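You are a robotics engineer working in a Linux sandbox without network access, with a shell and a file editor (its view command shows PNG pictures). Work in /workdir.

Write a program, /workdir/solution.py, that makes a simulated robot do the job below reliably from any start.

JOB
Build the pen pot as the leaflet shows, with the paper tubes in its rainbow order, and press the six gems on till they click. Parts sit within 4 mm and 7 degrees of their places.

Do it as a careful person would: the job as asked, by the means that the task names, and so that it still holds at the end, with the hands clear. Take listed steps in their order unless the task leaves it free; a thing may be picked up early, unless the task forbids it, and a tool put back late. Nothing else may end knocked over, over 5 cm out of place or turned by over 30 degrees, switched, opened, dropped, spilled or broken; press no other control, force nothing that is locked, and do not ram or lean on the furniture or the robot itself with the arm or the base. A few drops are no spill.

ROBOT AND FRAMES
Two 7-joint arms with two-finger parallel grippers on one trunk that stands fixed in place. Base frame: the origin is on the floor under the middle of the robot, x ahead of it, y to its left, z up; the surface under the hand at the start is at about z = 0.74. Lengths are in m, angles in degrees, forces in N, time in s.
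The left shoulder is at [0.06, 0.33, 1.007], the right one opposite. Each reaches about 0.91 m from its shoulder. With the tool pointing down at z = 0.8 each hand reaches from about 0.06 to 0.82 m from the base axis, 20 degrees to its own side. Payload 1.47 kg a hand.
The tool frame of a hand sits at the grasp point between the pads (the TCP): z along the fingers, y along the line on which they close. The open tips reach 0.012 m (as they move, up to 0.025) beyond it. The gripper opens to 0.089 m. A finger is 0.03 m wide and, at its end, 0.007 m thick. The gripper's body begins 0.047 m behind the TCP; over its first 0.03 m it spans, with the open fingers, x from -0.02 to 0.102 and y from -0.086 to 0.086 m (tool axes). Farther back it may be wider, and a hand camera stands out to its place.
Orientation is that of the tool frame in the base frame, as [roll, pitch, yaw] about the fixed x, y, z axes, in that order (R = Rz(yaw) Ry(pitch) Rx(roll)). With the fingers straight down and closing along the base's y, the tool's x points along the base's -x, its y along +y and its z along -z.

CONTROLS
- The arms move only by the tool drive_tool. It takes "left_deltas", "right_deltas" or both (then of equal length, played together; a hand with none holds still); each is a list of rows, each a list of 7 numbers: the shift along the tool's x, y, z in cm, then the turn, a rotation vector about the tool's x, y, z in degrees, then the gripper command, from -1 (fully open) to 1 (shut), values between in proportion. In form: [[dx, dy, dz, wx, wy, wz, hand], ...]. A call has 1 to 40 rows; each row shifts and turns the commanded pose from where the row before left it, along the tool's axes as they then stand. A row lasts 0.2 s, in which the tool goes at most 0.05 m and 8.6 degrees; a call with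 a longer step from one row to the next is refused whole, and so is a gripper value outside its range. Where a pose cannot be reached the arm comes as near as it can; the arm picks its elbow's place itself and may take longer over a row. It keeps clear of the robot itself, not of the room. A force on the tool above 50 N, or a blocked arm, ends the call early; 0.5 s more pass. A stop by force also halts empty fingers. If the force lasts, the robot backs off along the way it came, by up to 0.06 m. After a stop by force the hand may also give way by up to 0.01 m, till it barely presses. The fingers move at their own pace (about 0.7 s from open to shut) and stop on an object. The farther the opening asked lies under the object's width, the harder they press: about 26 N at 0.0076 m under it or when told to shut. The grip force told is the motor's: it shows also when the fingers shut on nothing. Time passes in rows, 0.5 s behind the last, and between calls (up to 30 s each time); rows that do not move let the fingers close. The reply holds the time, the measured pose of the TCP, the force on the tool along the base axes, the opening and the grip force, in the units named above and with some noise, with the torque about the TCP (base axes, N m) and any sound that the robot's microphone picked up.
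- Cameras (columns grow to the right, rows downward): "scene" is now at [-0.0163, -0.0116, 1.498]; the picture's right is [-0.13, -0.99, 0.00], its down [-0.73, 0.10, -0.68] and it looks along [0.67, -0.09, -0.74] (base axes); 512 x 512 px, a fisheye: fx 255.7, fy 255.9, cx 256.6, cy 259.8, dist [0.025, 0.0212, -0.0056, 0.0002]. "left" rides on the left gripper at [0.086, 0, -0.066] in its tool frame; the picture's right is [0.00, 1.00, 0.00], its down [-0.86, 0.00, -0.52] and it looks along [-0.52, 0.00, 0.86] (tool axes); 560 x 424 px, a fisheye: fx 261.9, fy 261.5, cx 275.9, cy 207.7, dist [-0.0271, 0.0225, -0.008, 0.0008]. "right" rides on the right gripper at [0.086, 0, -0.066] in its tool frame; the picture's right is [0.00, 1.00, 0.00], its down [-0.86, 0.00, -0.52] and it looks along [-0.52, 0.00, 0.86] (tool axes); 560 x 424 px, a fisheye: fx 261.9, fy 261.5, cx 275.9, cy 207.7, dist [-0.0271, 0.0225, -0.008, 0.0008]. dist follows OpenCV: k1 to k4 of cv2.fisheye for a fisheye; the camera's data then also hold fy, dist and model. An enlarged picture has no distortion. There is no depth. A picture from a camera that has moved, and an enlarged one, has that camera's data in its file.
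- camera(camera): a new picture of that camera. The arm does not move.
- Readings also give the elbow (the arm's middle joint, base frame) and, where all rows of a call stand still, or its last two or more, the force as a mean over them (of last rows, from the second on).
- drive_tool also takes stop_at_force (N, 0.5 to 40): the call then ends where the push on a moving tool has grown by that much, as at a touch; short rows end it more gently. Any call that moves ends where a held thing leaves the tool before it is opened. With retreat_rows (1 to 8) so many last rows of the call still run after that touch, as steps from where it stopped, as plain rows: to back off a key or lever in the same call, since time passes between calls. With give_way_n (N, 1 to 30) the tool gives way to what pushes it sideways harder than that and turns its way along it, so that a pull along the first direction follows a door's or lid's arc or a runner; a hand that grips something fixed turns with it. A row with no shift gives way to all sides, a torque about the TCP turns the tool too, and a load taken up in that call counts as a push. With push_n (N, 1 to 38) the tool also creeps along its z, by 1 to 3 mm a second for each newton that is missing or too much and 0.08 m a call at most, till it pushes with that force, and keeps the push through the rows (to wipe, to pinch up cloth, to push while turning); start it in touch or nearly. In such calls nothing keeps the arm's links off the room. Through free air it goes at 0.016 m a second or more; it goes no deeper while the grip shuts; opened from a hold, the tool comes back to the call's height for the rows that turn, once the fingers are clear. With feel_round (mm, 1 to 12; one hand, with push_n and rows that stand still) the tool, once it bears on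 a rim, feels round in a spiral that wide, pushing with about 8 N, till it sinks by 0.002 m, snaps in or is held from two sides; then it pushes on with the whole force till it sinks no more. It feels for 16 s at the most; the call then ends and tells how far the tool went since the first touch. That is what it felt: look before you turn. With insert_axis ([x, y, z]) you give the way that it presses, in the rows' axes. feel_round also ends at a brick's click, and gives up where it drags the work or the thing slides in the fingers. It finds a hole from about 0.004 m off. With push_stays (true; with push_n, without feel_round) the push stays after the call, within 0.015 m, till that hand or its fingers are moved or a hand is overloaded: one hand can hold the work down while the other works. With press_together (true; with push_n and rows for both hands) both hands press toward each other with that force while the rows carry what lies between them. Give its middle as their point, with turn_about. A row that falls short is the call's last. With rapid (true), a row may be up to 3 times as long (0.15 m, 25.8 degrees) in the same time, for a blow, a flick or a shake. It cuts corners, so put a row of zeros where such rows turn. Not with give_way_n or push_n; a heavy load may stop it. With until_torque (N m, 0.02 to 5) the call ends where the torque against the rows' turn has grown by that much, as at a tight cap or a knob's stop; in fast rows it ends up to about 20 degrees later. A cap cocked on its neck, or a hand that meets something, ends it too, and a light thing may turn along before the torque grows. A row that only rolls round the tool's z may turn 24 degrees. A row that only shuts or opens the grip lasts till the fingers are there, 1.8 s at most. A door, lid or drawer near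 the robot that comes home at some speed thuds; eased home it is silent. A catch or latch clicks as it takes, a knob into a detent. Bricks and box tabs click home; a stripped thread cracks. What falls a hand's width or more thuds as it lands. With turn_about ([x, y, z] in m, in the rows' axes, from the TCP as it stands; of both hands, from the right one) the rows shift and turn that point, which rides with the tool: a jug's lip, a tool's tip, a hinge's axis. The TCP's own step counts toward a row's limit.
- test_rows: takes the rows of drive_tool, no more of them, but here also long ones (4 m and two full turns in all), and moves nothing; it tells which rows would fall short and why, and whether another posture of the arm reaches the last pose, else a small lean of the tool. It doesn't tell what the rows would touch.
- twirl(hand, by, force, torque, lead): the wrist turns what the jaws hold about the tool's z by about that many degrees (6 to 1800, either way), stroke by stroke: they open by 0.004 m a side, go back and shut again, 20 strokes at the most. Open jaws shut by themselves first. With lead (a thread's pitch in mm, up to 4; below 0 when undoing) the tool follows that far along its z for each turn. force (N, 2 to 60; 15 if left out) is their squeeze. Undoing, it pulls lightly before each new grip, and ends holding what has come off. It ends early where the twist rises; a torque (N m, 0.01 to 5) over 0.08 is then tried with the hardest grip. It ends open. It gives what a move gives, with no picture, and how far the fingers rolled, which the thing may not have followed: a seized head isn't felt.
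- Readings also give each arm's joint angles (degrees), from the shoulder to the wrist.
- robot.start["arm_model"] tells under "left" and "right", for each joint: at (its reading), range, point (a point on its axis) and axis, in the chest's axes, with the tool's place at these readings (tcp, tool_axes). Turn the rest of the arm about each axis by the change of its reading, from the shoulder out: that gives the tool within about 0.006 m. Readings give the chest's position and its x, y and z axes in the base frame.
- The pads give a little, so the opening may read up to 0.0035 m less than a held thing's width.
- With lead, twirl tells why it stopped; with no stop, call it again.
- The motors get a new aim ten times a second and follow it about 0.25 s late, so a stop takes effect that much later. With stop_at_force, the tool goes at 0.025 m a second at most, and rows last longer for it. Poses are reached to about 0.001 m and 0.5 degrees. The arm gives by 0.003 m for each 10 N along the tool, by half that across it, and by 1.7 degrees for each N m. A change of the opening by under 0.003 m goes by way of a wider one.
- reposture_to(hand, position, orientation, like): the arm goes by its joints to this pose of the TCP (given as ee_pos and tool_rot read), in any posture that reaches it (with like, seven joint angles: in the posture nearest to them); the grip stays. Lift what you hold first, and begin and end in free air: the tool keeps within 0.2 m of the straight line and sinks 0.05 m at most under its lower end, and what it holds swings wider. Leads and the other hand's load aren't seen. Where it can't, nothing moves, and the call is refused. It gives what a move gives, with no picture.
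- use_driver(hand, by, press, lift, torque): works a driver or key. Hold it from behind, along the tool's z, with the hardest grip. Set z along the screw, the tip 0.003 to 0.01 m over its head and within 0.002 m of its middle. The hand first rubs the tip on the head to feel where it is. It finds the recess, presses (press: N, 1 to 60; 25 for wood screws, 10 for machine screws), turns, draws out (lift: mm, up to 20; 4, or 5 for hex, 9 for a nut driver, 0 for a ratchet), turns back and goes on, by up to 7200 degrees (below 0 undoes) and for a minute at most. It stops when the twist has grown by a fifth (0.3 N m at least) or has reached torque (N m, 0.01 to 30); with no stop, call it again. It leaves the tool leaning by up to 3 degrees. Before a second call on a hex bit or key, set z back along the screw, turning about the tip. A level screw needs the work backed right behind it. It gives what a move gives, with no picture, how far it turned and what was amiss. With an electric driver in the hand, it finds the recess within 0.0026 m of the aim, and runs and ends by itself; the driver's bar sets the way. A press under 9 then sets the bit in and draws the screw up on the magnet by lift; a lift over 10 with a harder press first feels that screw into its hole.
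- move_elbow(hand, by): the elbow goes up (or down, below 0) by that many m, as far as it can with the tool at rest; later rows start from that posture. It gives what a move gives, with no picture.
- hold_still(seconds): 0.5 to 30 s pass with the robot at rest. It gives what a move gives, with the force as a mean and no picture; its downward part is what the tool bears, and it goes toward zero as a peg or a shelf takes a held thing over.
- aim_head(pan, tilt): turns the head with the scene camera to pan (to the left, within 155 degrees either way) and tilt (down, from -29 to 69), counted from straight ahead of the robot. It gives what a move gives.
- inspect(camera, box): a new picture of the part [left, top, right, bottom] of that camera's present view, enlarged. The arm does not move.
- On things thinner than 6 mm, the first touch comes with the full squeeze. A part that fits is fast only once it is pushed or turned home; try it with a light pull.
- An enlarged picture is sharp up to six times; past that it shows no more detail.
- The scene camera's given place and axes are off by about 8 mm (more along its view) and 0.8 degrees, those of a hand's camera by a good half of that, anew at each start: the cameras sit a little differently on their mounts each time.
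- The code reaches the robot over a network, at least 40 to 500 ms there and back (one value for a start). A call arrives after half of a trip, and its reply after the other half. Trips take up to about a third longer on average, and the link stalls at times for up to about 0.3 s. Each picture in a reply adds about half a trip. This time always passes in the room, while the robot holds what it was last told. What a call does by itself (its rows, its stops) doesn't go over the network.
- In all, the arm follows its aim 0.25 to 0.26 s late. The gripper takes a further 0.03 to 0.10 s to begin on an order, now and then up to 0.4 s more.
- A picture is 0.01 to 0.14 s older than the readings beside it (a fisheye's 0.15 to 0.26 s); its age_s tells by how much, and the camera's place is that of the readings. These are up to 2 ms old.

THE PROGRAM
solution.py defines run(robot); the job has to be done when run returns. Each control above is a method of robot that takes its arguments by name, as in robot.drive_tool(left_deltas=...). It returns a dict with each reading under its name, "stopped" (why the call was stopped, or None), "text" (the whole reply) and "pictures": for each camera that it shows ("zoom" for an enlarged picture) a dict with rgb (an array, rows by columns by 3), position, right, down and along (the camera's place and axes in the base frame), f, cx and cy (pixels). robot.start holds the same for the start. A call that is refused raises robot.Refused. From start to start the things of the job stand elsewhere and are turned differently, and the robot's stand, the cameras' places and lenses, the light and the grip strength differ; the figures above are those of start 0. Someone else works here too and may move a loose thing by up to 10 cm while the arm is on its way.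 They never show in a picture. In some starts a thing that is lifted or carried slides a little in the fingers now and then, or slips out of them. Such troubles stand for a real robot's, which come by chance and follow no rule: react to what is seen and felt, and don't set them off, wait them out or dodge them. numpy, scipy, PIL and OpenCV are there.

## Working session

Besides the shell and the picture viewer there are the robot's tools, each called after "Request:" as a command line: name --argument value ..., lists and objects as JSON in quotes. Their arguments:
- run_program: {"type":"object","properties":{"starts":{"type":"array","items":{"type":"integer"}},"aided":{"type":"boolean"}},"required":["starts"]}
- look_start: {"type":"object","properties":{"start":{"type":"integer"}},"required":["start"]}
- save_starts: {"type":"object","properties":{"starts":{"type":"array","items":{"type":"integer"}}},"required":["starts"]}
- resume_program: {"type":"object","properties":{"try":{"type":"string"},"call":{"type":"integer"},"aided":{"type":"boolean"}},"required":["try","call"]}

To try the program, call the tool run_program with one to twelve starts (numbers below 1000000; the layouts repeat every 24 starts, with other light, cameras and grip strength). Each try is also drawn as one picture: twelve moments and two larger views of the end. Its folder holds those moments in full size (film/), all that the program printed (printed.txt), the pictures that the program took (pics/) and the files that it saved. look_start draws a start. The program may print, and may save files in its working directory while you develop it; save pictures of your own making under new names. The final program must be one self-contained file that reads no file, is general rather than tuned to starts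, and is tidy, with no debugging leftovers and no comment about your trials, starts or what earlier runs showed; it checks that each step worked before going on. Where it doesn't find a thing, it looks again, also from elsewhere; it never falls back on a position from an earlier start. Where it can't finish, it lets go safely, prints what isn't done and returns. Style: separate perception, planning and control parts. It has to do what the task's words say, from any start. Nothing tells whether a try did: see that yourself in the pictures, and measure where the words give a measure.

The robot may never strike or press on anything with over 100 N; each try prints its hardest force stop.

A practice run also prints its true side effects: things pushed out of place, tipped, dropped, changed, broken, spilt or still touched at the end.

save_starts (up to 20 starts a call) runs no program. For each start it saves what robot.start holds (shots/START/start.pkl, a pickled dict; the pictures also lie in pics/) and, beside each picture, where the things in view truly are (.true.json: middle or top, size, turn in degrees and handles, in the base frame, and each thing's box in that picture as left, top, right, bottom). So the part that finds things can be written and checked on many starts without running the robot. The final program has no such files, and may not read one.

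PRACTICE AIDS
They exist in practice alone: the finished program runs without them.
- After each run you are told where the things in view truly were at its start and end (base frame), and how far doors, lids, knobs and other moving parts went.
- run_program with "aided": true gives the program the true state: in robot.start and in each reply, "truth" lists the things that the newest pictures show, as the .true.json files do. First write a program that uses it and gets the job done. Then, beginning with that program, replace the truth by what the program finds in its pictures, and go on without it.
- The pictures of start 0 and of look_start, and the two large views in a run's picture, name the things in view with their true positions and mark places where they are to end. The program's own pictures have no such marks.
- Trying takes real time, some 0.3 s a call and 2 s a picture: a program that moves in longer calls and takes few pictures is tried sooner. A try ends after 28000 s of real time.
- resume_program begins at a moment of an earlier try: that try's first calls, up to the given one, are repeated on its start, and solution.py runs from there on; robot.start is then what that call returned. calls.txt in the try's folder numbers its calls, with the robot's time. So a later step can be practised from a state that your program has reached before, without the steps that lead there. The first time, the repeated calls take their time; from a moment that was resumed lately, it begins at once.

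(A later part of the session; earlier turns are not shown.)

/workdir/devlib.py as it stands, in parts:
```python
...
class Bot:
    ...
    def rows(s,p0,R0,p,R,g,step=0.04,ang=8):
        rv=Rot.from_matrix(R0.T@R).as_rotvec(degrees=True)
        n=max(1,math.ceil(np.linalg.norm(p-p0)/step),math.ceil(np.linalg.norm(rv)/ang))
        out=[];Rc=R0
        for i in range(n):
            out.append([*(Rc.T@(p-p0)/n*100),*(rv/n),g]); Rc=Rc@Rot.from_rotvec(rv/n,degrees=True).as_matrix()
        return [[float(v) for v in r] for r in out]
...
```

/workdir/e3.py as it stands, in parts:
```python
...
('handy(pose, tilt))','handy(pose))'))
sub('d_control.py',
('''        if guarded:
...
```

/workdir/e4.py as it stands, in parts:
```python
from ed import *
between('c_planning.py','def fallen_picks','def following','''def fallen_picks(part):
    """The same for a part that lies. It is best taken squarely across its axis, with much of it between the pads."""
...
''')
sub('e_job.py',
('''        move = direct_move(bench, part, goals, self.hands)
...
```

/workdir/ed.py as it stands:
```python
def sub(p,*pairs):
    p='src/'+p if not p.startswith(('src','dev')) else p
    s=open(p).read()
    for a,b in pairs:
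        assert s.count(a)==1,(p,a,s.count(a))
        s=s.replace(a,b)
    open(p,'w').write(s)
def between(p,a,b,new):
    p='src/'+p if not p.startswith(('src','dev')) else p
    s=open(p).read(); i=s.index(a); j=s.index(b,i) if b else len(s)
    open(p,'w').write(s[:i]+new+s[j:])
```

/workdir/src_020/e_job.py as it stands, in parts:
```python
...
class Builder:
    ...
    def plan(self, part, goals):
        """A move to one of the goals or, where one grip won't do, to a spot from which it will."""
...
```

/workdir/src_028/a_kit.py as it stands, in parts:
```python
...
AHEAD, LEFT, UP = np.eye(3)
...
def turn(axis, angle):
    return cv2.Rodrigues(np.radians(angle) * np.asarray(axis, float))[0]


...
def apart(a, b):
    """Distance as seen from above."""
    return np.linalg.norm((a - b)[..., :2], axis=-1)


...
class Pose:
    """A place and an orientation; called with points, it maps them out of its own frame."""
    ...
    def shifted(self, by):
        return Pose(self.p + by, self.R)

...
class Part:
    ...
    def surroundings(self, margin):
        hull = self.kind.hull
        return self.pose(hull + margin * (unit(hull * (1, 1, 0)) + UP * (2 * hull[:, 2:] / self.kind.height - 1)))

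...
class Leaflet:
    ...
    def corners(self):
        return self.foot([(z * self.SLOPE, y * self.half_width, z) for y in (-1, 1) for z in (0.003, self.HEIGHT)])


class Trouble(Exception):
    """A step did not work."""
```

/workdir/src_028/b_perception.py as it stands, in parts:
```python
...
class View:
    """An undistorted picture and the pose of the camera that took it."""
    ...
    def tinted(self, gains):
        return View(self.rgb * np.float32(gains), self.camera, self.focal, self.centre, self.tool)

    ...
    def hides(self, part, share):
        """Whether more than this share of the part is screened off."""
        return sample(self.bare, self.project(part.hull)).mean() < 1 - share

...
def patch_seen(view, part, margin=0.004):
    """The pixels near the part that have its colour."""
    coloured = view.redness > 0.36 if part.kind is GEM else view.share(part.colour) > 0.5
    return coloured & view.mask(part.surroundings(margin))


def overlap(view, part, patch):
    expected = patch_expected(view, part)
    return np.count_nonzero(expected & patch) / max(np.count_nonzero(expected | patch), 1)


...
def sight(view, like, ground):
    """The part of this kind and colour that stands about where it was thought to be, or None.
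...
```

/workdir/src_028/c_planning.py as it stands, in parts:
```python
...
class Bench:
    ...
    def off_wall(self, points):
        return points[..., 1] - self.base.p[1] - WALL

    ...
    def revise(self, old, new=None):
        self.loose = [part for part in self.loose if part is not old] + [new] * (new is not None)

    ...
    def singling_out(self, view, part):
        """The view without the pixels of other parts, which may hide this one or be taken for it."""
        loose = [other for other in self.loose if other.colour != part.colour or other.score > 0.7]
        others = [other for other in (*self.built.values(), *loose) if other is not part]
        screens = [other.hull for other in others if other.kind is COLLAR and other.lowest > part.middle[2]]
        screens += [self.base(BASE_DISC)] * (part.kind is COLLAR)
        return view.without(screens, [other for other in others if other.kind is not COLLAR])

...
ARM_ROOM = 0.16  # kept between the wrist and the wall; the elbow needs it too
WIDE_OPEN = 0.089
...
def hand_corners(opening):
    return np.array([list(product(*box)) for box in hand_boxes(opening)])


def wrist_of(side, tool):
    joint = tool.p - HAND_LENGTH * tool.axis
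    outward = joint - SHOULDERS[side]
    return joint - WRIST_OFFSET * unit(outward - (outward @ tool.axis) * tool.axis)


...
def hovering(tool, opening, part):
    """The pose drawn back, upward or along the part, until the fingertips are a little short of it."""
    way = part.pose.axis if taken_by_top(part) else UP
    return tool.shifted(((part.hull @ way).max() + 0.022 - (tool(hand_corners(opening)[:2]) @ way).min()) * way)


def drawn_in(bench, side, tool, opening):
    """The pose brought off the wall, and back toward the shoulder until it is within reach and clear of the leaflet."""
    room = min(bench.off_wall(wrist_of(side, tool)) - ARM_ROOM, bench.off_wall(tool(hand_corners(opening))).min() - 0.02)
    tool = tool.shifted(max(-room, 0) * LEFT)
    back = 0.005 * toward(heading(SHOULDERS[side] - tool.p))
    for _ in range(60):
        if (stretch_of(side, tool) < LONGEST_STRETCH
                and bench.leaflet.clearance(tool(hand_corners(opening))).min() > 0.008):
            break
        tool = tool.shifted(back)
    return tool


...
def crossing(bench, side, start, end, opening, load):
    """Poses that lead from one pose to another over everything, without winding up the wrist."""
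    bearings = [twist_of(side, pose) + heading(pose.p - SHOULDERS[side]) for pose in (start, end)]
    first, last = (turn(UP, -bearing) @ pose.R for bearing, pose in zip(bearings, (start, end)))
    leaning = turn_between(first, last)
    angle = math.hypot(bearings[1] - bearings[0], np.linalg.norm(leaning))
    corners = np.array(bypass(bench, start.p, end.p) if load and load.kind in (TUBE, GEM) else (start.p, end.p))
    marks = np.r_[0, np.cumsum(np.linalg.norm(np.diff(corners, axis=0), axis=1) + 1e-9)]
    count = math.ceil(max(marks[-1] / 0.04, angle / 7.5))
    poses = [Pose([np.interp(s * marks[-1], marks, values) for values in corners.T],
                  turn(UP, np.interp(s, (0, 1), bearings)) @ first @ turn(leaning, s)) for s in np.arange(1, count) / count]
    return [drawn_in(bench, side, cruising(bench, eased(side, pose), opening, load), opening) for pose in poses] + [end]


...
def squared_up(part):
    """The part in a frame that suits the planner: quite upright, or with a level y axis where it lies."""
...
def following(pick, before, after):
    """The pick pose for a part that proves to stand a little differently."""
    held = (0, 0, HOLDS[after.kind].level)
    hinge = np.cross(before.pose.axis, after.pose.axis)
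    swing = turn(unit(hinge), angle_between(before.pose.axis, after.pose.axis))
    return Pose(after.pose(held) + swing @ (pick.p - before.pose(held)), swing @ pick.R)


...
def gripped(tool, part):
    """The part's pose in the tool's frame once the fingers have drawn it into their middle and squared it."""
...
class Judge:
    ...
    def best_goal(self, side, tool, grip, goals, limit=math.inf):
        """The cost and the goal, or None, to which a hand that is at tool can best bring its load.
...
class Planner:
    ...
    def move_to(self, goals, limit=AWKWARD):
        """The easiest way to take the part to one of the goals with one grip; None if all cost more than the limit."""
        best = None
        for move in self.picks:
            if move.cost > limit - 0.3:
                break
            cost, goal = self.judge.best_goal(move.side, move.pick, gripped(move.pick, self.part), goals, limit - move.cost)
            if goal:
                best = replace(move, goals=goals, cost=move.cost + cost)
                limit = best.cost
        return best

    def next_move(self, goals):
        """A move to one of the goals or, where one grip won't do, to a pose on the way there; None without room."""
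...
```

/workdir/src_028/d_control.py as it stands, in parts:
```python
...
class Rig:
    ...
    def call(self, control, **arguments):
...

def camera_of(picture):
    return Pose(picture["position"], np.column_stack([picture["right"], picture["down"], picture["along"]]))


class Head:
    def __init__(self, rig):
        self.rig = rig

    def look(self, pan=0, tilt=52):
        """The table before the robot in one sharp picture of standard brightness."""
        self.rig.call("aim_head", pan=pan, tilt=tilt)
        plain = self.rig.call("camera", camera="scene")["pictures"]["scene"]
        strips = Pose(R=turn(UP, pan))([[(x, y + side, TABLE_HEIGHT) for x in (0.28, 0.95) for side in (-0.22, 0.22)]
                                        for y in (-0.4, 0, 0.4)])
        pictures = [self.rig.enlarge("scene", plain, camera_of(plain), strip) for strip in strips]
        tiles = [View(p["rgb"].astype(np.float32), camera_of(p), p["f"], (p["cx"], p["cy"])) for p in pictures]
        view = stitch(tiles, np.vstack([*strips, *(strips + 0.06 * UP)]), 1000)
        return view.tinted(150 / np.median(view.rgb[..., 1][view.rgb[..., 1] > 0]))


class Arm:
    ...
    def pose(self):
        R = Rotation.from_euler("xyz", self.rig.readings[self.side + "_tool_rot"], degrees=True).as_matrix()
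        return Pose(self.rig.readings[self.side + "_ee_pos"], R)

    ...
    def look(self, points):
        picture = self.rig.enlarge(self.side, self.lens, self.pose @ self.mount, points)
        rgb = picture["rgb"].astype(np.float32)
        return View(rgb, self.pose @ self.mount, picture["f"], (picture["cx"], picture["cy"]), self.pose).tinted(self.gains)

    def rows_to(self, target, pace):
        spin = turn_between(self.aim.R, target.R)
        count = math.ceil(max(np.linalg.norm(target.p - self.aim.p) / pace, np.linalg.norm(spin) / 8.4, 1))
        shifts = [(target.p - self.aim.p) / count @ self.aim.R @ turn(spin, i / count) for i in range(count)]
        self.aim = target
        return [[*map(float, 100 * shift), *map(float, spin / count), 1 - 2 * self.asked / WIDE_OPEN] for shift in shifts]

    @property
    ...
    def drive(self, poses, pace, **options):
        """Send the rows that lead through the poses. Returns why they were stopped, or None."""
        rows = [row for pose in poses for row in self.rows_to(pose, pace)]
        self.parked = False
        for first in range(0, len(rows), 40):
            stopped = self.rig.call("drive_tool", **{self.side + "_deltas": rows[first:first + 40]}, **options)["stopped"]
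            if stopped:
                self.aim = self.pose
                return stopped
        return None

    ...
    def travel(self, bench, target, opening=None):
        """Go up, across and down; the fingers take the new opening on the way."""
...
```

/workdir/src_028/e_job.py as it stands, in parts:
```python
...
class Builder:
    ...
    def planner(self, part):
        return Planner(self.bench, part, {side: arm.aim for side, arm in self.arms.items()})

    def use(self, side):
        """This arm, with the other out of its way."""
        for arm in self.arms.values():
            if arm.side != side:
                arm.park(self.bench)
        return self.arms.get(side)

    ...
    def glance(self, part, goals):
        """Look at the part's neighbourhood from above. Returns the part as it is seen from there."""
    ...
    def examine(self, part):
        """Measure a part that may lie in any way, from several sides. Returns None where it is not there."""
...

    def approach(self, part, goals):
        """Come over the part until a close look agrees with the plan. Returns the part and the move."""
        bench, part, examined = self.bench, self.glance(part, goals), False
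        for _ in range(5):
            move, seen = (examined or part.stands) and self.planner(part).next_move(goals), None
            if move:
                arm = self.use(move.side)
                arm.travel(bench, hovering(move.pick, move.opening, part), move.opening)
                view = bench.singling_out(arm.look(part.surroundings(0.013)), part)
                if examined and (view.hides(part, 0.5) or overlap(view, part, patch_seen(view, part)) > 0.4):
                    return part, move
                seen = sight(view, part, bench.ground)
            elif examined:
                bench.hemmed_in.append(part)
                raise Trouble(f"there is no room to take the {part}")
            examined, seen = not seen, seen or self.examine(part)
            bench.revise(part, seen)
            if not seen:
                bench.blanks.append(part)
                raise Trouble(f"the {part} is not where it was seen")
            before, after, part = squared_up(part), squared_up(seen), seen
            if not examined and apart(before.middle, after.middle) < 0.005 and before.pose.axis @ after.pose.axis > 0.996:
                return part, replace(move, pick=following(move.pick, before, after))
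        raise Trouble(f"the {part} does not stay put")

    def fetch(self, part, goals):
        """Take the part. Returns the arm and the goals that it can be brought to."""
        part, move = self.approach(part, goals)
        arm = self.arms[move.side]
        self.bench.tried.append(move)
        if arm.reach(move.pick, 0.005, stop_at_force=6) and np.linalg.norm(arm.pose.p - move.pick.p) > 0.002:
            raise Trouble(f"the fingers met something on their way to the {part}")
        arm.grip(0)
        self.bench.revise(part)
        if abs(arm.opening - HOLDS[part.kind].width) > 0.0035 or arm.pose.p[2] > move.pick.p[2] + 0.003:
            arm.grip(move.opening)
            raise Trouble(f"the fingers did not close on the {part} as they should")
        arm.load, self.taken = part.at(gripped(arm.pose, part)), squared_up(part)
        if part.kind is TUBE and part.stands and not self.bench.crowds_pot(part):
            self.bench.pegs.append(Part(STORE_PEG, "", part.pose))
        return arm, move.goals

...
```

```bash
cd /workdir && cat > /tmp/p1.py <<'EOF'
from ed import *
sub('c_planning.py',
('''    room = min(bench.off_wall(wrist_of(side, tool)) - ARM_ROOM, bench.off_wall(tool(hand_corners(opening))).min() - 0.02)
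    tool = tool.shifted(max(-room, 0) * LEFT)
''','''    lacking = ARM_ROOM - bench.off_wall(wrist_of(side, tool)), 0.02 - bench.off_wall(tool(hand_corners(opening))).min()
    tool = tool.shifted(max(*lacking, 0) * LEFT)
'''),
('''    poses = [Pose([np.interp(s * marks[-1], marks, values) for values in corners.T],
                  turn(UP, np.interp(s, (0, 1), bearings)) @ first @ turn(leaning, s)) for s in np.arange(1, count) / count]
''','''    poses = [Pose([np.interp(s * marks[-1], marks, values) for values in corners.T],
                  turn(UP, np.interp(s, (0, 1), bearings)) @ first @ turn(leaning, s))
             for s in np.arange(1, count) / count]
'''),
('''            cost, goal = self.judge.best_goal(move.side, move.pick, gripped(move.pick, self.part), goals, limit - move.cost)
''','''            grip = gripped(move.pick, self.part)
            cost, goal = self.judge.best_goal(move.side, move.pick, grip, goals, limit - move.cost)
'''))
sub('d_control.py',
('''def camera_of(picture):
    return Pose(picture["position"], np.column_stack([picture["right"], picture["down"], picture["along"]]))
''','''def camera_of(picture):
    return Pose(picture["position"], np.column_stack([picture["right"], picture["down"], picture["along"]]))


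def view_of(picture, camera, tool=None):
    return View(picture["rgb"].astype(np.float32), camera, picture["f"], (picture["cx"], picture["cy"]), tool)
'''),
('''        tiles = [View(p["rgb"].astype(np.float32), camera_of(p), p["f"], (p["cx"], p["cy"])) for p in pictures]
''','''        tiles = [view_of(picture, camera_of(picture)) for picture in pictures]
'''),
('''        rgb = picture["rgb"].astype(np.float32)
        return View(rgb, self.pose @ self.mount, picture["f"], (picture["cx"], picture["cy"]), self.pose).tinted(self.gains)
''','''        return view_of(picture, self.pose @ self.mount, self.pose).tinted(self.gains)
'''),
('''        self.aim = target
        return [[*map(float, 100 * shift), *map(float, spin / count), 1 - 2 * self.asked / WIDE_OPEN] for shift in shifts]
''','''        self.aim = target
        return [np.r_[100 * shift, spin / count, 1 - 2 * self.asked / WIDE_OPEN].tolist() for shift in shifts]
'''),
('''            stopped = self.rig.call("drive_tool", **{self.side + "_deltas": rows[first:first + 40]}, **options)["stopped"]
            if stopped:
                self.aim = self.pose
                return stopped
''','''            reply = self.rig.call("drive_tool", **{self.side + "_deltas": rows[first:first + 40]}, **options)
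            if reply["stopped"]:
                self.aim = self.pose
                return reply["stopped"]
'''))
between('e_job.py','    def approach(self, part, goals):','    def fetch(self','''    def approach(self, part, goals):
        """Come over the part until a close look agrees with the plan. Returns the part and the move."""
        bench, part, examined = self.bench, self.glance(part, goals), False
        for _ in range(6):
            move, seen = (examined or part.stands) and self.planner(part).next_move(goals), None
            if move:
                arm = self.use(move.side)
                arm.travel(bench, hovering(move.pick, move.opening, part), move.opening)
                view = bench.singling_out(arm.look(part.surroundings(0.013)), part)
                if examined and (view.hides(part, 0.5) or overlap(view, part, patch_seen(view, part)) > 0.4):
                    return part, move
                seen = sight(view, part, bench.ground)
                if not seen and overlap(view, part, patch_seen(view, part)) < 0.25:  # it may have been moved
                    before, part, examined = part, self.glance(part, goals), False
                    if apart(before.middle, part.middle) > 0.02:
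                        continue
            elif examined:
                bench.hemmed_in.append(part)
                raise Trouble(f"there is no room to take the {part}")
            examined, seen = not seen, seen or self.examine(part)
            bench.revise(part, seen)
            if not seen:
                bench.blanks.append(part)
                raise Trouble(f"the {part} is not where it was seen")
            before, after, part = squared_up(part), squared_up(seen), seen
            as_planned = apart(before.middle, after.middle) < 0.005 and before.pose.axis @ after.pose.axis > 0.996
            if as_planned and not examined:
                return part, replace(move, pick=following(move.pick, before, after))
        raise Trouble(f"the {part} does not stay put")

''')
EOF
python /tmp/p1.py 2>&1 || PYTHONPATH=. python /tmp/p1.py; ./build.sh dev.py; awk 'length>120{print FILENAME":"FNR": "length}' src/*.py; cat y8.py | head -40; cat sv.py
```

```text
from sv import *
import glob,re
def bench_of(run):
    m=re.search(r'base \[ *([-\d. ]+)\] ([-\d.]+)',open(f'runs/{run}/log.txt').read()); b=np.array(m[1].split(),float)/1000
    return Bench(Pose(b,turn(UP,float(m[2]))),Leaflet(Pose(b+[.175,0,-.008]),.23))
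if __name__=='__main__':
  for r in sorted(glob.glob('runs/022_*')+glob.glob('runs/020_*')):
    V=load(r[5:]); B=bench_of(r[5:]); out=[]; n_=0
    for i,d in enumerate(V):
        if d['tag']=='sight':
            v=view_of(d); l=parts_of(d,'like')[0]; g=(parts_of(d,'got') or [None])[0]; n=sight(v,l,B.ground); n_+=1
            if (g is None)!=(n is None) or (g and (np.linalg.norm(n.top-g.top)>.0007 or n.score<g.score-.08)): out.append(f"{i} {l}: {g and (g.top*1000, round(g.score,2))} -> {n and (n.top*1000, round(n.score,2))}")
    print(r[5:],n_,*out,sep='\n   ' if out else ' ')
"""sv.py run [indices or tag] : sheet of saved views with fits"""
from tl import *
KINDS={k.name:k for k in(TUBE,LINER,COLLAR,GEM)}
def load(run): return pickle.load(open(f'runs/{run}/views.pkl','rb'))
def view_of(d):
    v=_view_of(d)
    if 'bare' in d: v.bare=cv2.imdecode(d['bare'],0)
    return v
def _view_of(d): return View(cv2.imdecode(d['jpg'],1).astype(np.float32)*1.5,Pose(*d['camera']),d['f'],d['c'],d['tool'] and Pose(*d['tool']))
def parts_of(d,key): return [Part(KINDS[k],c,Pose(p,R),s) for k,c,p,R,s in d.get(key,[])]
if __name__=='__main__':
    ims=[]; size=400; cols=5; V=None
    for a in sys.argv[1:]:
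        if a.startswith('s='): size=int(a[2:]); continue
        if a.startswith('c='): cols=int(a[2:]); continue
        if '_start' in a: V=load(a); continue
        idx=[int(a)] if a.isdigit() else range(*map(int,a.split(':'))) if ':' in a else [i for i,d in enumerate(V) if d['tag']==a]
        for i in idx:
            if i<len(V): ims.append(show(view_of(V[i]),parts_of(V[i],'got'),f"{i} {V[i]['tag']}",size))
    sheet(ims,min(cols,len(ims)))
```

```bash
cd /workdir && python - <<'EOF'
from ed import *
sub('e_job.py',('''                if not seen and overlap(view, part, patch_seen(view, part)) < 0.25:  # it may have been moved
                    before, part, examined = part, self.glance(part, goals), False
''','''                if not seen:  # someone may have moved it
                    before, part, examined = part, self.glance(part, goals), False
'''))
EOF
./build.sh dev.py; python -c "
import lib"
```

```text
(no output)
```

Request:
run_program --starts '[48,49,50,51,52,53,54,55,56,57,58,59]'

```text
start 48: the program ran to its end; ended at 772 s after 440 calls; force stops 0; side effects: none; picture: runs/029_start48/film.png
truly, at the start (base frame, m): paper tube middle [0.69, 0.1, 0.795], turned -90.0 degrees; paper tube middle [0.69, -0.245, 0.795], turned -90.0 degrees; paper tube middle [0.76, 0.035, 0.795], turned -90.0 degrees; paper tube middle [0.76, -0.31, 0.795], turned -90.0 degrees; paper tube middle [0.76, 0.165, 0.795], turned -90.0 degrees; paper tube middle [0.69, -0.375, 0.795], turned -90.0 degrees; paper tube middle [0.76, -0.245, 0.795], turned -90.0 degrees; paper tube middle [0.76, 0.1, 0.795], turned -90.0 degrees; paper tube middle [0.69, -0.31, 0.795], turned -90.0 degrees; paper tube middle [0.69, 0.035,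 0.795], turned -90.0 degrees; paper tube middle [0.76, -0.375, 0.795], turned -90.0 degrees; paper tube middle [0.69, 0.165, 0.795], turned -90.0 degrees; card liner middle [0.676, 0.254, 0.795], turned -178.0 degrees; stud collar middle [0.793, 0.245, 0.76], turned -180.0 degrees; press-on gem middle [0.649, -0.369, 0.754], turned -109.0 degrees; press-on gem middle [0.568, -0.419, 0.754], turned -146.0 degrees
truly, at the end (base frame, m): paper tube middle [0.695, -0.075, 0.807], turned -56.0 degrees; paper tube middle [0.71, -0.131, 0.807], turned -72.0 degrees; paper tube middle [0.669, -0.09, 0.808], turned -86.0 degrees; paper tube middle [0.725, -0.105, 0.807], turned -92.0 degrees; paper tube middle [0.67, -0.119, 0.808], turned -93.0 degrees; paper tube middle [0.71, -0.079, 0.807], turned -92.0 degrees; paper tube middle [0.695, -0.134, 0.808], turned -67.0 degrees; paper tube middle [0.68, -0.079, 0.807], turned -108.0 degrees; paper tube middle [0.721, -0.119, 0.807], turned -104.0 degrees; paper tube middle [0.666, -0.105, 0.808], turned -62.0 degrees; paper tube middle [0.72, -0.09, 0.808], turned -100.0 degrees; paper tube middle [0.68, -0.13, 0.808], turned -59.0 degrees; card liner middle [0.696, -0.104, 0.807], turned -148.0 degrees; stud collar middle [0.698, -0.103, 0.856], turned 152.0 degrees; press-on gem middle [0.725, -0.086, 0.869], turned -63.0 degrees; press-on gem middle [0.7, -0.134, 0.87], turned -129.0 degrees
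260s step 6 the red tube slipped out of the fingers
408s step 10 the blue tube slipped out of the fingers
772s step 20 The pen pot is built.

start 49: the program ran to its end; ended at 1096 s after 564 calls; force stops 0; side effects: none; picture: runs/029_start49/film.png
truly, at the start (base frame, m): paper tube middle [0.64, 0.15, 0.795], turned -90.0 degrees; paper tube middle [0.64, -0.195, 0.795], turned -90.0 degrees; paper tube middle [0.71, 0.085, 0.795], turned -90.0 degrees; paper tube middle [0.71, -0.26, 0.795], turned -90.0 degrees; paper tube middle [0.71, 0.215, 0.795], turned -90.0 degrees; paper tube middle [0.64, -0.325, 0.795], turned -90.0 degrees; paper tube middle [0.71, -0.195, 0.795], turned -90.0 degrees; paper tube middle [0.71, 0.15, 0.795], turned -90.0 degrees; paper tube middle [0.64, -0.26, 0.795], turned -90.0 degrees; paper tube middle [0.64, 0.085, 0.795], turned -90.0 degrees; paper tube middle [0.71, -0.325, 0.795], turned -90.0 degrees; paper tube middle [0.64, 0.215, 0.795], turned -90.0 degrees; card liner middle [0.658, 0.299, 0.795], turned 9.0 degrees; stud collar middle [0.51, 0.224, 0.76], turned -80.0 degrees; press-on gem middle [0.547, 0.005, 0.754], turned -35.0 degrees; press-on gem middle [0.538, -0.027, 0.754], turned -94.0 degrees
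truly, at the end (base frame, m): paper tube middle [0.646, -0.025, 0.807], turned -88.0 degrees; paper tube middle [0.661, -0.081, 0.808], turned -72.0 degrees; paper tube middle [0.62, -0.04, 0.807], turned -103.0 degrees; paper tube middle [0.675, -0.055, 0.807], turned -106.0 degrees; paper tube middle [0.62, -0.07, 0.807], turned -105.0 degrees; paper tube middle [0.661, -0.029, 0.807], turned -106.0 degrees; paper tube middle [0.645, -0.086, 0.808], turned -72.0 degrees; paper tube middle [0.631, -0.03, 0.807], turned -107.0 degrees; paper tube middle [0.672, -0.07, 0.807], turned -75.0 degrees; paper tube middle [0.616, -0.055, 0.807], turned -109.0 degrees; paper tube middle [0.672, -0.04, 0.807], turned -110.0 degrees; paper tube middle [0.631, -0.081, 0.807], turned -109.0 degrees; card liner middle [0.647, -0.056, 0.807], turned 11.0 degrees; stud collar middle [0.645, -0.055, 0.856], turned -28.0 degrees; press-on gem middle [0.646, -0.086, 0.869], turned -52.0 degrees; press-on gem middle [0.618, -0.071, 0.869], turned -148.0 degrees
493s step 13 the collar is not in its place
544s step 13 the collar is not where it was seen
603s step 13 the collar is not where it was seen
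896s step 19 the fingers did not close on the gem as they should
1019s step 19 the gem will not click on
1096s step 20 The pen pot is built.

start 50: the program ran to its end; ended at 674 s after 401 calls; force stops 0; side effects: none; picture: runs/029_start50/film.png
truly, at the start (base frame, m): paper tube middle [0.64, 0.15, 0.795], turned -90.0 degrees; paper tube middle [0.64, -0.195, 0.795], turned -90.0 degrees; paper tube middle [0.71, 0.085, 0.795], turned -90.0 degrees; paper tube middle [0.71, -0.26, 0.795], turned -90.0 degrees; paper tube middle [0.71, 0.215, 0.795], turned -90.0 degrees; paper tube middle [0.64, -0.325, 0.795], turned -90.0 degrees; paper tube middle [0.71, -0.195, 0.795], turned -90.0 degrees; paper tube middle [0.71, 0.15, 0.795], turned -90.0 degrees; paper tube middle [0.64, -0.26, 0.795], turned -90.0 degrees; paper tube middle [0.64, 0.085, 0.795], turned -90.0 degrees; paper tube middle [0.71, -0.325, 0.795], turned -90.0 degrees; paper tube middle [0.64, 0.215, 0.795], turned -90.0 degrees; card liner middle [0.469, -0.036, 0.795], turned -66.0 degrees; stud collar middle [0.47, 0.124, 0.76], turned 5.0 degrees; press-on gem middle [0.661, -0.377, 0.754], turned -53.0 degrees; press-on gem middle [0.533, 0.009, 0.754], turned 80.0 degrees
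truly, at the end (base frame, m): paper tube middle [0.645, -0.024, 0.807], turned -89.0 degrees; paper tube middle [0.661, -0.08, 0.807], turned -107.0 degrees; paper tube middle [0.619, -0.04, 0.807], turned -106.0 degrees; paper tube middle [0.675, -0.054, 0.807], turned -107.0 degrees; paper tube middle [0.62, -0.07, 0.807], turned -108.0 degrees; paper tube middle [0.66, -0.028, 0.807], turned -105.0 degrees; paper tube middle [0.646, -0.084, 0.808], turned -96.0 degrees; paper tube middle [0.63, -0.029, 0.808], turned -113.0 degrees; paper tube middle [0.671, -0.069, 0.808], turned -107.0 degrees; paper tube middle [0.615, -0.055, 0.807], turned -107.0 degrees; paper tube middle [0.671, -0.039, 0.807], turned -107.0 degrees; paper tube middle [0.631, -0.081, 0.808], turned -109.0 degrees; card liner middle [0.646, -0.053, 0.807], turned -67.0 degrees; stud collar middle [0.646, -0.056, 0.856], turned 30.0 degrees; press-on gem middle [0.674, -0.04, 0.869], turned -6.0 degrees; press-on gem middle [0.647, -0.087, 0.869], turned 66.0 degrees
674s step 20 The pen pot is built.

start 51: the program ran to its end; ended at 681 s after 423 calls; force stops 0; side effects: none; picture: runs/029_start51/film.png
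truly, at the start (base frame, m): paper tube middle [0.69, 0.25, 0.795], turned -90.0 degrees; paper tube middle [0.69, -0.095, 0.795], turned -90.0 degrees; paper tube middle [0.76, 0.185, 0.795], turned -90.0 degrees; paper tube middle [0.76, -0.16, 0.795], turned -90.0 degrees; paper tube middle [0.76, 0.315, 0.795], turned -90.0 degrees; paper tube middle [0.69, -0.225, 0.795], turned -90.0 degrees; paper tube middle [0.76, -0.095, 0.795], turned -90.0 degrees; paper tube middle [0.76, 0.25, 0.795], turned -90.0 degrees; paper tube middle [0.69, -0.16, 0.795], turned -90.0 degrees; paper tube middle [0.69, 0.185, 0.795], turned -90.0 degrees; paper tube middle [0.76, -0.225, 0.795], turned -90.0 degrees; paper tube middle [0.69, 0.315, 0.795], turned -90.0 degrees; card liner middle [0.57, 0.264, 0.795], turned -126.0 degrees; stud collar middle [0.531, 0.058, 0.76], turned 126.0 degrees; press-on gem middle [0.491, -0.277, 0.746], turned 162.0 degrees; press-on gem middle [0.713, -0.307, 0.754], turned 41.0 degrees
truly, at the end (base frame, m): paper tube middle [0.695, 0.075, 0.807], turned -93.0 degrees; paper tube middle [0.71, 0.02, 0.807], turned -76.0 degrees; paper tube middle [0.721, 0.031, 0.807], turned -88.0 degrees; paper tube middle [0.666, 0.045, 0.808], turned -75.0 degrees; paper tube middle [0.721, 0.06, 0.807], turned -76.0 degrees; paper tube middle [0.681, 0.02, 0.808], turned -93.0 degrees; paper tube middle [0.695, 0.015, 0.807], turned -80.0 degrees; paper tube middle [0.681, 0.071, 0.808], turned -89.0 degrees; paper tube middle [0.67, 0.06, 0.808], turned -86.0 degrees; paper tube middle [0.725, 0.045, 0.808], turned -93.0 degrees; paper tube middle [0.67, 0.03, 0.808], turned -83.0 degrees; paper tube middle [0.71, 0.071, 0.807], turned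 -87.0 degrees; card liner middle [0.697, 0.047, 0.807], turned -125.0 degrees; stud collar middle [0.699, 0.046, 0.856], turned 150.0 degrees; press-on gem middle [0.672, 0.03, 0.87], turned 162.0 degrees; press-on gem middle [0.727, 0.061, 0.869], turned 40.0 degrees
681s step 20 The pen pot is built.

start 52: the program ran to its end; ended at 645 s after 434 calls; force stops 0; side effects: none; picture: runs/029_start52/film.png
truly, at the start (base frame, m): paper tube middle [0.69, 0.2, 0.795], turned -90.0 degrees; paper tube middle [0.69, -0.145, 0.795], turned -90.0 degrees; paper tube middle [0.76, 0.135, 0.795], turned -90.0 degrees; paper tube middle [0.76, -0.21, 0.795], turned -90.0 degrees; paper tube middle [0.76, 0.265, 0.795], turned -90.0 degrees; paper tube middle [0.69, -0.275, 0.795], turned -90.0 degrees; paper tube middle [0.76, -0.145, 0.795], turned -90.0 degrees; paper tube middle [0.76, 0.2, 0.795], turned -90.0 degrees; paper tube middle [0.69, -0.21, 0.795], turned -90.0 degrees; paper tube middle [0.69, 0.135, 0.795], turned -90.0 degrees; paper tube middle [0.76, -0.275, 0.795], turned -90.0 degrees; paper tube middle [0.69, 0.265, 0.795], turned -90.0 degrees; card liner middle [0.513, -0.094, 0.795], turned 124.0 degrees; stud collar middle [0.536, 0.309, 0.76], turned 121.0 degrees; press-on gem middle [0.678, -0.176, 0.754], turned -19.0 degrees; press-on gem middle [0.713, 0.076, 0.754], turned -27.0 degrees
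truly, at the end (base frame, m): paper tube middle [0.69, 0.2, 0.795], turned -90.0 degrees; paper tube middle [0.69, -0.145, 0.795], turned -90.0 degrees; paper tube middle [0.76, 0.135, 0.795], turned -90.0 degrees; paper tube middle [0.76, -0.21, 0.795], turned -90.0 degrees; paper tube middle [0.76, 0.265, 0.795], turned -90.0 degrees; paper tube middle [0.69, -0.275, 0.795], turned -90.0 degrees; paper tube middle [0.76, -0.145, 0.795], turned -90.0 degrees; paper tube middle [0.76, 0.2, 0.795], turned -90.0 degrees; paper tube middle [0.69, -0.21, 0.795], turned -90.0 degrees; paper tube middle [0.69, 0.135, 0.795], turned -90.0 degrees; paper tube middle [0.76, -0.275, 0.795], turned -90.0 degrees; paper tube middle [0.69, 0.265, 0.795], turned -90.0 degrees; card liner middle [0.513, -0.094, 0.795], turned 124.0 degrees; stud collar middle [0.536, 0.309, 0.76], turned 121.0 degrees; press-on gem middle [0.678, -0.176, 0.754], turned -19.0 degrees; press-on gem middle [0.713, 0.076, 0.754], turned -27.0 degrees
32s step 0 the left hand's camera does not show the base well
58s step 0 the left hand's camera does not show the base well
85s step 0 the left hand's camera does not show the base well
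112s step 0 the left hand's camera does not show the base well
138s step 0 the left hand's camera does not show the base well
165s step 0 the left hand's camera does not show the base well
191s step 0 the left hand's camera does not show the base well
218s step 0 the left hand's camera does not show the base well
244s step 0 the left hand's camera does not show the base well
270s step 0 the left hand's camera does not show the base well
297s step 0 the left hand's camera does not show the base well
323s step 0 the left hand's camera does not show the base well
349s step 0 the left hand's camera does not show the base well
376s step 0 the left hand's camera does not show the base well
402s step 0 the left hand's camera does not show the base well
428s step 0 the left hand's camera does not show the base well
455s step 0 the left hand's camera does not show the base well
482s step 0 the left hand's camera does not show the base well
508s step 0 the left hand's camera does not show the base well
535s step 0 the left hand's camera does not show the base well
561s step 0 the left hand's camera does not show the base well
587s step 0 the left hand's camera does not show the base well
614s step 0 the left hand's camera does not show the base well
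640s step 0 the left hand's camera does not show the base well
645s step 0 Not done: red tube, orange tube, yellow tube, green tube, blue tube, purple tube, red tube, orange tube, yellow tube, green tube, blue tube, purple tu

start 53: the program ran to its end; ended at 785 s after 385 calls; force stops 0; side effects: none; picture: runs/029_start53/film.png
truly, at the start (base frame, m): paper tube middle [0.69, 0.25, 0.795], turned -90.0 degrees; paper tube middle [0.69, -0.095, 0.795], turned -90.0 degrees; paper tube middle [0.76, 0.185, 0.795], turned -90.0 degrees; paper tube middle [0.76, -0.16, 0.795], turned -90.0 degrees; paper tube middle [0.76, 0.315, 0.795], turned -90.0 degrees; paper tube middle [0.69, -0.225, 0.795], turned -90.0 degrees; paper tube middle [0.76, -0.095, 0.795], turned -90.0 degrees; paper tube middle [0.76, 0.25, 0.795], turned -90.0 degrees; paper tube middle [0.69, -0.16, 0.795], turned -90.0 degrees; paper tube middle [0.69, 0.185, 0.795], turned -90.0 degrees; paper tube middle [0.76, -0.225, 0.795], turned -90.0 degrees; paper tube middle [0.69, 0.315, 0.795], turned -90.0 degrees; card liner middle [0.635, 0.193, 0.795], turned 99.0 degrees; stud collar middle [0.551, 0.107, 0.76], turned 5.0 degrees; press-on gem middle [0.69, -0.029, 0.754], turned 125.0 degrees; press-on gem middle [0.512, -0.171, 0.754], turned 154.0 degrees
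truly, at the end (base frame, m): paper tube middle [0.695, 0.075, 0.807], turned -107.0 degrees; paper tube middle [0.71, 0.019, 0.807], turned -98.0 degrees; paper tube middle [0.721, 0.031, 0.807], turned -100.0 degrees; paper tube middle [0.665, 0.045, 0.808], turned -82.0 degrees; paper tube middle [0.721, 0.06, 0.808], turned -84.0 degrees; paper tube middle [0.68, 0.019, 0.808], turned -72.0 degrees; paper tube middle [0.695, 0.015, 0.807], turned -74.0 degrees; paper tube middle [0.68, 0.071, 0.807], turned -73.0 degrees; paper tube middle [0.669, 0.06, 0.807], turned -72.0 degrees; paper tube middle [0.725, 0.045, 0.807], turned -124.0 degrees; paper tube middle [0.669, 0.03, 0.807], turned -79.0 degrees; paper tube middle [0.71, 0.071, 0.808], turned -91.0 degrees; card liner middle [0.694, 0.046, 0.807], turned 84.0 degrees; stud collar middle [0.696, 0.046, 0.856], turned 30.0 degrees; press-on gem middle [0.669, 0.03, 0.869], turned 125.0 degrees; press-on gem middle [0.724, 0.031, 0.869], turned -132.0 degrees
785s step 20 The pen pot is built.

start 54: the program ran to its end; ended at 725 s after 404 calls; force stops 0; side effects: none; picture: runs/029_start54/film.png
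truly, at the start (base frame, m): paper tube middle [0.59, 0.25, 0.795], turned -90.0 degrees; paper tube middle [0.59, -0.095, 0.795], turned -90.0 degrees; paper tube middle [0.66, 0.185, 0.795], turned -90.0 degrees; paper tube middle [0.66, -0.16, 0.795], turned -90.0 degrees; paper tube middle [0.66, 0.315, 0.795], turned -90.0 degrees; paper tube middle [0.59, -0.225, 0.795], turned -90.0 degrees; paper tube middle [0.66, -0.095, 0.795], turned -90.0 degrees; paper tube middle [0.66, 0.25, 0.795], turned -90.0 degrees; paper tube middle [0.59, -0.16, 0.795], turned -90.0 degrees; paper tube middle [0.59, 0.185, 0.795], turned -90.0 degrees; paper tube middle [0.66, -0.225, 0.795], turned -90.0 degrees; paper tube middle [0.59, 0.315, 0.795], turned -90.0 degrees; card liner middle [0.539, 0.409, 0.795], turned 161.0 degrees; stud collar middle [0.751, 0.33, 0.757], turned -91.0 degrees; press-on gem middle [0.672, 0.042, 0.754], turned 64.0 degrees; press-on gem middle [0.529, 0.154, 0.754], turned 92.0 degrees
truly, at the end (base frame, m): paper tube middle [0.594, 0.015, 0.808], turned -107.0 degrees; paper tube middle [0.61, 0.019, 0.807], turned -97.0 degrees; paper tube middle [0.62, 0.03, 0.807], turned -103.0 degrees; paper tube middle [0.564, 0.045, 0.807], turned -88.0 degrees; paper tube middle [0.621, 0.06, 0.807], turned -86.0 degrees; paper tube middle [0.579, 0.019, 0.807], turned -79.0 degrees; paper tube middle [0.594, 0.075, 0.807], turned -118.0 degrees; paper tube middle [0.579, 0.071, 0.807], turned -71.0 degrees; paper tube middle [0.569, 0.06, 0.807], turned -88.0 degrees; paper tube middle [0.625, 0.045, 0.807], turned -90.0 degrees; paper tube middle [0.569, 0.03, 0.807], turned -85.0 degrees; paper tube middle [0.609, 0.071, 0.808],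 turned -97.0 degrees; card liner middle [0.594, 0.046, 0.807], turned 145.0 degrees; stud collar middle [0.595, 0.046, 0.856], turned -149.0 degrees; press-on gem middle [0.595, 0.077, 0.869], turned 88.0 degrees; press-on gem middle [0.623, 0.03, 0.869], turned 138.0 degrees
725s step 20 The pen pot is built.

start 55: the program ran to its end; ended at 737 s after 433 calls; force stops 0; side effects: none; picture: runs/029_start55/film.png
truly, at the start (base frame, m): paper tube middle [0.54, 0.15, 0.795], turned -90.0 degrees; paper tube middle [0.54, -0.195, 0.795], turned -90.0 degrees; paper tube middle [0.61, 0.085, 0.795], turned -90.0 degrees; paper tube middle [0.61, -0.26, 0.795], turned -90.0 degrees; paper tube middle [0.61, 0.215, 0.795], turned -90.0 degrees; paper tube middle [0.54, -0.325, 0.795], turned -90.0 degrees; paper tube middle [0.61, -0.195, 0.795], turned -90.0 degrees; paper tube middle [0.61, 0.15, 0.795], turned -90.0 degrees; paper tube middle [0.54, -0.26, 0.795], turned -90.0 degrees; paper tube middle [0.54, 0.085, 0.795], turned -90.0 degrees; paper tube middle [0.61, -0.325, 0.795], turned -90.0 degrees; paper tube middle [0.54, 0.215, 0.795], turned -90.0 degrees; card liner middle [0.444, 0.142, 0.795], turned 66.0 degrees; stud collar middle [0.456, 0.271, 0.76], turned -19.0 degrees; press-on gem middle [0.328, -0.124, 0.746], turned 115.0 degrees; press-on gem middle [0.527, -0.144, 0.754], turned -84.0 degrees
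truly, at the end (base frame, m): paper tube middle [0.545, -0.085, 0.807], turned -73.0 degrees; paper tube middle [0.56, -0.081, 0.807], turned -82.0 degrees; paper tube middle [0.519, -0.04, 0.807], turned -107.0 degrees; paper tube middle [0.515, -0.055, 0.807], turned -92.0 degrees; paper tube middle [0.519, -0.071, 0.808], turned -88.0 degrees; paper tube middle [0.561, -0.03, 0.807], turned -67.0 degrees; paper tube middle [0.546, -0.025, 0.807], turned -72.0 degrees; paper tube middle [0.53, -0.029, 0.807], turned -105.0 degrees; paper tube middle [0.571, -0.071, 0.807], turned -83.0 degrees; paper tube middle [0.575, -0.056, 0.807], turned -72.0 degrees; paper tube middle [0.572, -0.041, 0.808], turned -73.0 degrees; paper tube middle [0.53, -0.081, 0.807], turned -108.0 degrees; card liner middle [0.545, -0.057, 0.807], turned 69.0 degrees; stud collar middle [0.545, -0.055, 0.856], turned -33.0 degrees; press-on gem middle [0.546, -0.024, 0.869], turned 83.0 degrees; press-on gem middle [0.518, -0.038, 0.869], turned 6.0 degrees
688s step 19 the fingers met something on their way to the gem
737s step 20 The pen pot is built.

start 56: the program ran to its end; ended at 820 s after 441 calls; force stops 0; side effects: none; picture: runs/029_start56/film.png
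truly, at the start (base frame, m): paper tube middle [0.54, 0.25, 0.795], turned -90.0 degrees; paper tube middle [0.54, -0.095, 0.795], turned -90.0 degrees; paper tube middle [0.61, 0.185, 0.795], turned -90.0 degrees; paper tube middle [0.61, -0.16, 0.795], turned -90.0 degrees; paper tube middle [0.61, 0.315, 0.795], turned -90.0 degrees; paper tube middle [0.54, -0.225, 0.795], turned -90.0 degrees; paper tube middle [0.61, -0.095, 0.795], turned -90.0 degrees; paper tube middle [0.61, 0.25, 0.795], turned -90.0 degrees; paper tube middle [0.54, -0.16, 0.795], turned -90.0 degrees; paper tube middle [0.54, 0.185, 0.795], turned -90.0 degrees; paper tube middle [0.61, -0.225, 0.795], turned -90.0 degrees; paper tube middle [0.54, 0.315, 0.795], turned -90.0 degrees; card liner middle [0.439, 0.292, 0.795], turned 124.0 degrees; stud collar middle [0.395, -0.011, 0.76], turned 37.0 degrees; press-on gem middle [0.644, -0.026, 0.754], turned 19.0 degrees; press-on gem middle [0.459, -0.277, 0.754], turned -21.0 degrees
truly, at the end (base frame, m): paper tube middle [0.546, 0.075, 0.807], turned -77.0 degrees; paper tube middle [0.56, 0.019, 0.807], turned -79.0 degrees; paper tube middle [0.52, 0.06, 0.808], turned -100.0 degrees; paper tube middle [0.575, 0.045, 0.808], turned -74.0 degrees; paper tube middle [0.519, 0.03, 0.807], turned -98.0 degrees; paper tube middle [0.561, 0.071, 0.807], turned -107.0 degrees; paper tube middle [0.545, 0.015, 0.807], turned -73.0 degrees; paper tube middle [0.53, 0.071, 0.807], turned -101.0 degrees; paper tube middle [0.571, 0.03, 0.807], turned -82.0 degrees; paper tube middle [0.516, 0.045, 0.808], turned -102.0 degrees; paper tube middle [0.571, 0.06, 0.807], turned -91.0 degrees; paper tube middle [0.53, 0.019, 0.807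], turned -108.0 degrees; card liner middle [0.546, 0.046, 0.807], turned 125.0 degrees; stud collar middle [0.547, 0.045, 0.856], turned 27.0 degrees; press-on gem middle [0.575, 0.059, 0.869], turned -67.0 degrees; press-on gem middle [0.574, 0.028, 0.869], turned 4.0 degrees
820s step 20 The pen pot is built.

start 57: the program ran to its end; ended at 863 s after 429 calls; force stops 0; side effects: none; picture: runs/029_start57/film.png
truly, at the start (base frame, m): paper tube middle [0.69, 0.25, 0.795], turned -90.0 degrees; paper tube middle [0.69, -0.095, 0.795], turned -90.0 degrees; paper tube middle [0.76, 0.185, 0.795], turned -90.0 degrees; paper tube middle [0.76, -0.16, 0.795], turned -90.0 degrees; paper tube middle [0.76, 0.315, 0.795], turned -90.0 degrees; paper tube middle [0.69, -0.225, 0.795], turned -90.0 degrees; paper tube middle [0.76, -0.095, 0.795], turned -90.0 degrees; paper tube middle [0.76, 0.25, 0.795], turned -90.0 degrees; paper tube middle [0.69, -0.16, 0.795], turned -90.0 degrees; paper tube middle [0.69, 0.185, 0.795], turned -90.0 degrees; paper tube middle [0.76, -0.225, 0.795], turned -90.0 degrees; paper tube middle [0.69, 0.315, 0.795], turned -90.0 degrees; card liner middle [0.542, 0.171, 0.795], turned -99.0 degrees; stud collar middle [0.713, 0.4, 0.76], turned 89.0 degrees; press-on gem middle [0.548, -0.029, 0.754], turned 103.0 degrees; press-on gem middle [0.602, -0.206, 0.754], turned -158.0 degrees
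truly, at the end (base frame, m): paper tube middle [0.695, 0.015, 0.807], turned -108.0 degrees; paper tube middle [0.71, 0.019, 0.807], turned -45.0 degrees; paper tube middle [0.669, 0.06, 0.808], turned -72.0 degrees; paper tube middle [0.665, 0.045, 0.808], turned -91.0 degrees; paper tube middle [0.721, 0.06, 0.807], turned -105.0 degrees; paper tube middle [0.68, 0.019, 0.808], turned -106.0 degrees; paper tube middle [0.695, 0.075, 0.807], turned -91.0 degrees; paper tube middle [0.68, 0.071, 0.807], turned -68.0 degrees; paper tube middle [0.721, 0.03, 0.807], turned -122.0 degrees; paper tube middle [0.724, 0.045, 0.808], turned -72.0 degrees; paper tube middle [0.669, 0.03, 0.808], turned -71.0 degrees; paper tube middle [0.71, 0.071, 0.807], turned -107.0 degrees; card liner middle [0.696, 0.045, 0.807], turned -114.0 degrees; stud collar middle [0.697, 0.046, 0.856], turned 28.0 degrees; press-on gem middle [0.724, 0.029, 0.869], turned 88.0 degrees; press-on gem middle [0.67, 0.031, 0.87], turned 142.0 degrees
863s step 20 The pen pot is built.

start 58: the program ran to its end; ended at 719 s after 410 calls; force stops 0; side effects: none; picture: runs/029_start58/film.png
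truly, at the start (base frame, m): paper tube middle [0.54, 0.1, 0.795], turned -90.0 degrees; paper tube middle [0.54, -0.245, 0.795], turned -90.0 degrees; paper tube middle [0.61, 0.035, 0.795], turned -90.0 degrees; paper tube middle [0.61, -0.31, 0.795], turned -90.0 degrees; paper tube middle [0.61, 0.165, 0.795], turned -90.0 degrees; paper tube middle [0.54, -0.375, 0.795], turned -90.0 degrees; paper tube middle [0.61, -0.245, 0.795], turned -90.0 degrees; paper tube middle [0.61, 0.1, 0.795], turned -90.0 degrees; paper tube middle [0.54, -0.31, 0.795], turned -90.0 degrees; paper tube middle [0.54, 0.035, 0.795], turned -90.0 degrees; paper tube middle [0.61, -0.375, 0.795], turned -90.0 degrees; paper tube middle [0.54, 0.165, 0.795], turned -90.0 degrees; card liner middle [0.42, -0.025, 0.795], turned -40.0 degrees; stud collar middle [0.474, 0.103, 0.76], turned -94.0 degrees; press-on gem middle [0.702, -0.395, 0.746], turned -86.0 degrees; press-on gem middle [0.437, -0.278, 0.754], turned 71.0 degrees
truly, at the end (base frame, m): paper tube middle [0.545, -0.075, 0.808], turned -89.0 degrees; paper tube middle [0.56, -0.131, 0.807], turned -91.0 degrees; paper tube middle [0.571, -0.12, 0.807], turned -79.0 degrees; paper tube middle [0.515, -0.105, 0.807], turned -102.0 degrees; paper tube middle [0.519, -0.12, 0.807], turned -88.0 degrees; paper tube middle [0.56, -0.079, 0.807], turned -86.0 degrees; paper tube middle [0.545, -0.135, 0.808], turned -94.0 degrees; paper tube middle [0.53, -0.079, 0.807], turned -109.0 degrees; paper tube middle [0.519, -0.09, 0.807], turned -76.0 degrees; paper tube middle [0.575, -0.105, 0.807], turned -79.0 degrees; paper tube middle [0.571, -0.09, 0.808], turned -89.0 degrees; paper tube middle [0.53, -0.131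, 0.808], turned -110.0 degrees; card liner middle [0.545, -0.104, 0.807], turned -39.0 degrees; stud collar middle [0.545, -0.103, 0.856], turned -89.0 degrees; press-on gem middle [0.544, -0.072, 0.869], turned -115.0 degrees; press-on gem middle [0.572, -0.087, 0.869], turned 132.0 degrees
718s step 20 The pen pot is built.

start 59: the program ran to its end; ended at 918 s after 472 calls; force stops 0; side effects: none; picture: runs/029_start59/film.png
truly, at the start (base frame, m): paper tube middle [0.59, 0.2, 0.795], turned -90.0 degrees; paper tube middle [0.59, -0.145, 0.795], turned -90.0 degrees; paper tube middle [0.66, 0.135, 0.795], turned -90.0 degrees; paper tube middle [0.66, -0.21, 0.795], turned -90.0 degrees; paper tube middle [0.66, 0.265, 0.795], turned -90.0 degrees; paper tube middle [0.59, -0.275, 0.795], turned -90.0 degrees; paper tube middle [0.66, -0.145, 0.795], turned -90.0 degrees; paper tube middle [0.66, 0.2, 0.795], turned -90.0 degrees; paper tube middle [0.59, -0.21, 0.795], turned -90.0 degrees; paper tube middle [0.59, 0.135, 0.795], turned -90.0 degrees; paper tube middle [0.66, -0.275, 0.795], turned -90.0 degrees; paper tube middle [0.59, 0.265, 0.795], turned -90.0 degrees; card liner middle [0.692, -0.04, 0.795], turned -175.0 degrees; stud collar middle [0.439, 0.127, 0.76], turned 174.0 degrees; press-on gem middle [0.692, 0.08, 0.754], turned -144.0 degrees; press-on gem middle [0.616, -0.078, 0.754], turned -179.0 degrees
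truly, at the end (base frame, m): paper tube middle [0.594, 0.025, 0.807], turned -94.0 degrees; paper tube middle [0.579, 0.021, 0.807], turned -68.0 degrees; paper tube middle [0.62, -0.02, 0.807], turned -105.0 degrees; paper tube middle [0.565, -0.005, 0.808], turned -76.0 degrees; paper tube middle [0.62, 0.01, 0.807], turned -113.0 degrees; paper tube middle [0.579, -0.031, 0.807], turned -90.0 degrees; paper tube middle [0.595, -0.035, 0.807], turned -73.0 degrees; paper tube middle [0.609, -0.031, 0.807], turned -91.0 degrees; paper tube middle [0.568, 0.01, 0.807], turned -90.0 degrees; paper tube middle [0.624, -0.005, 0.808], turned -74.0 degrees; paper tube middle [0.568, -0.02, 0.807], turned -88.0 degrees; paper tube middle [0.609, 0.021, 0.807], turned -95.0 degrees; card liner middle [0.595, -0.005, 0.807], turned -160.0 degrees; stud collar middle [0.596, -0.005, 0.856], turned 152.0 degrees; press-on gem middle [0.597, -0.037, 0.87], turned -144.0 degrees; press-on gem middle [0.568, 0.01, 0.869], turned -75.0 degrees
102s step 1 the orange tube slipped out of the fingers
918s step 20 The pen pot is built.
```

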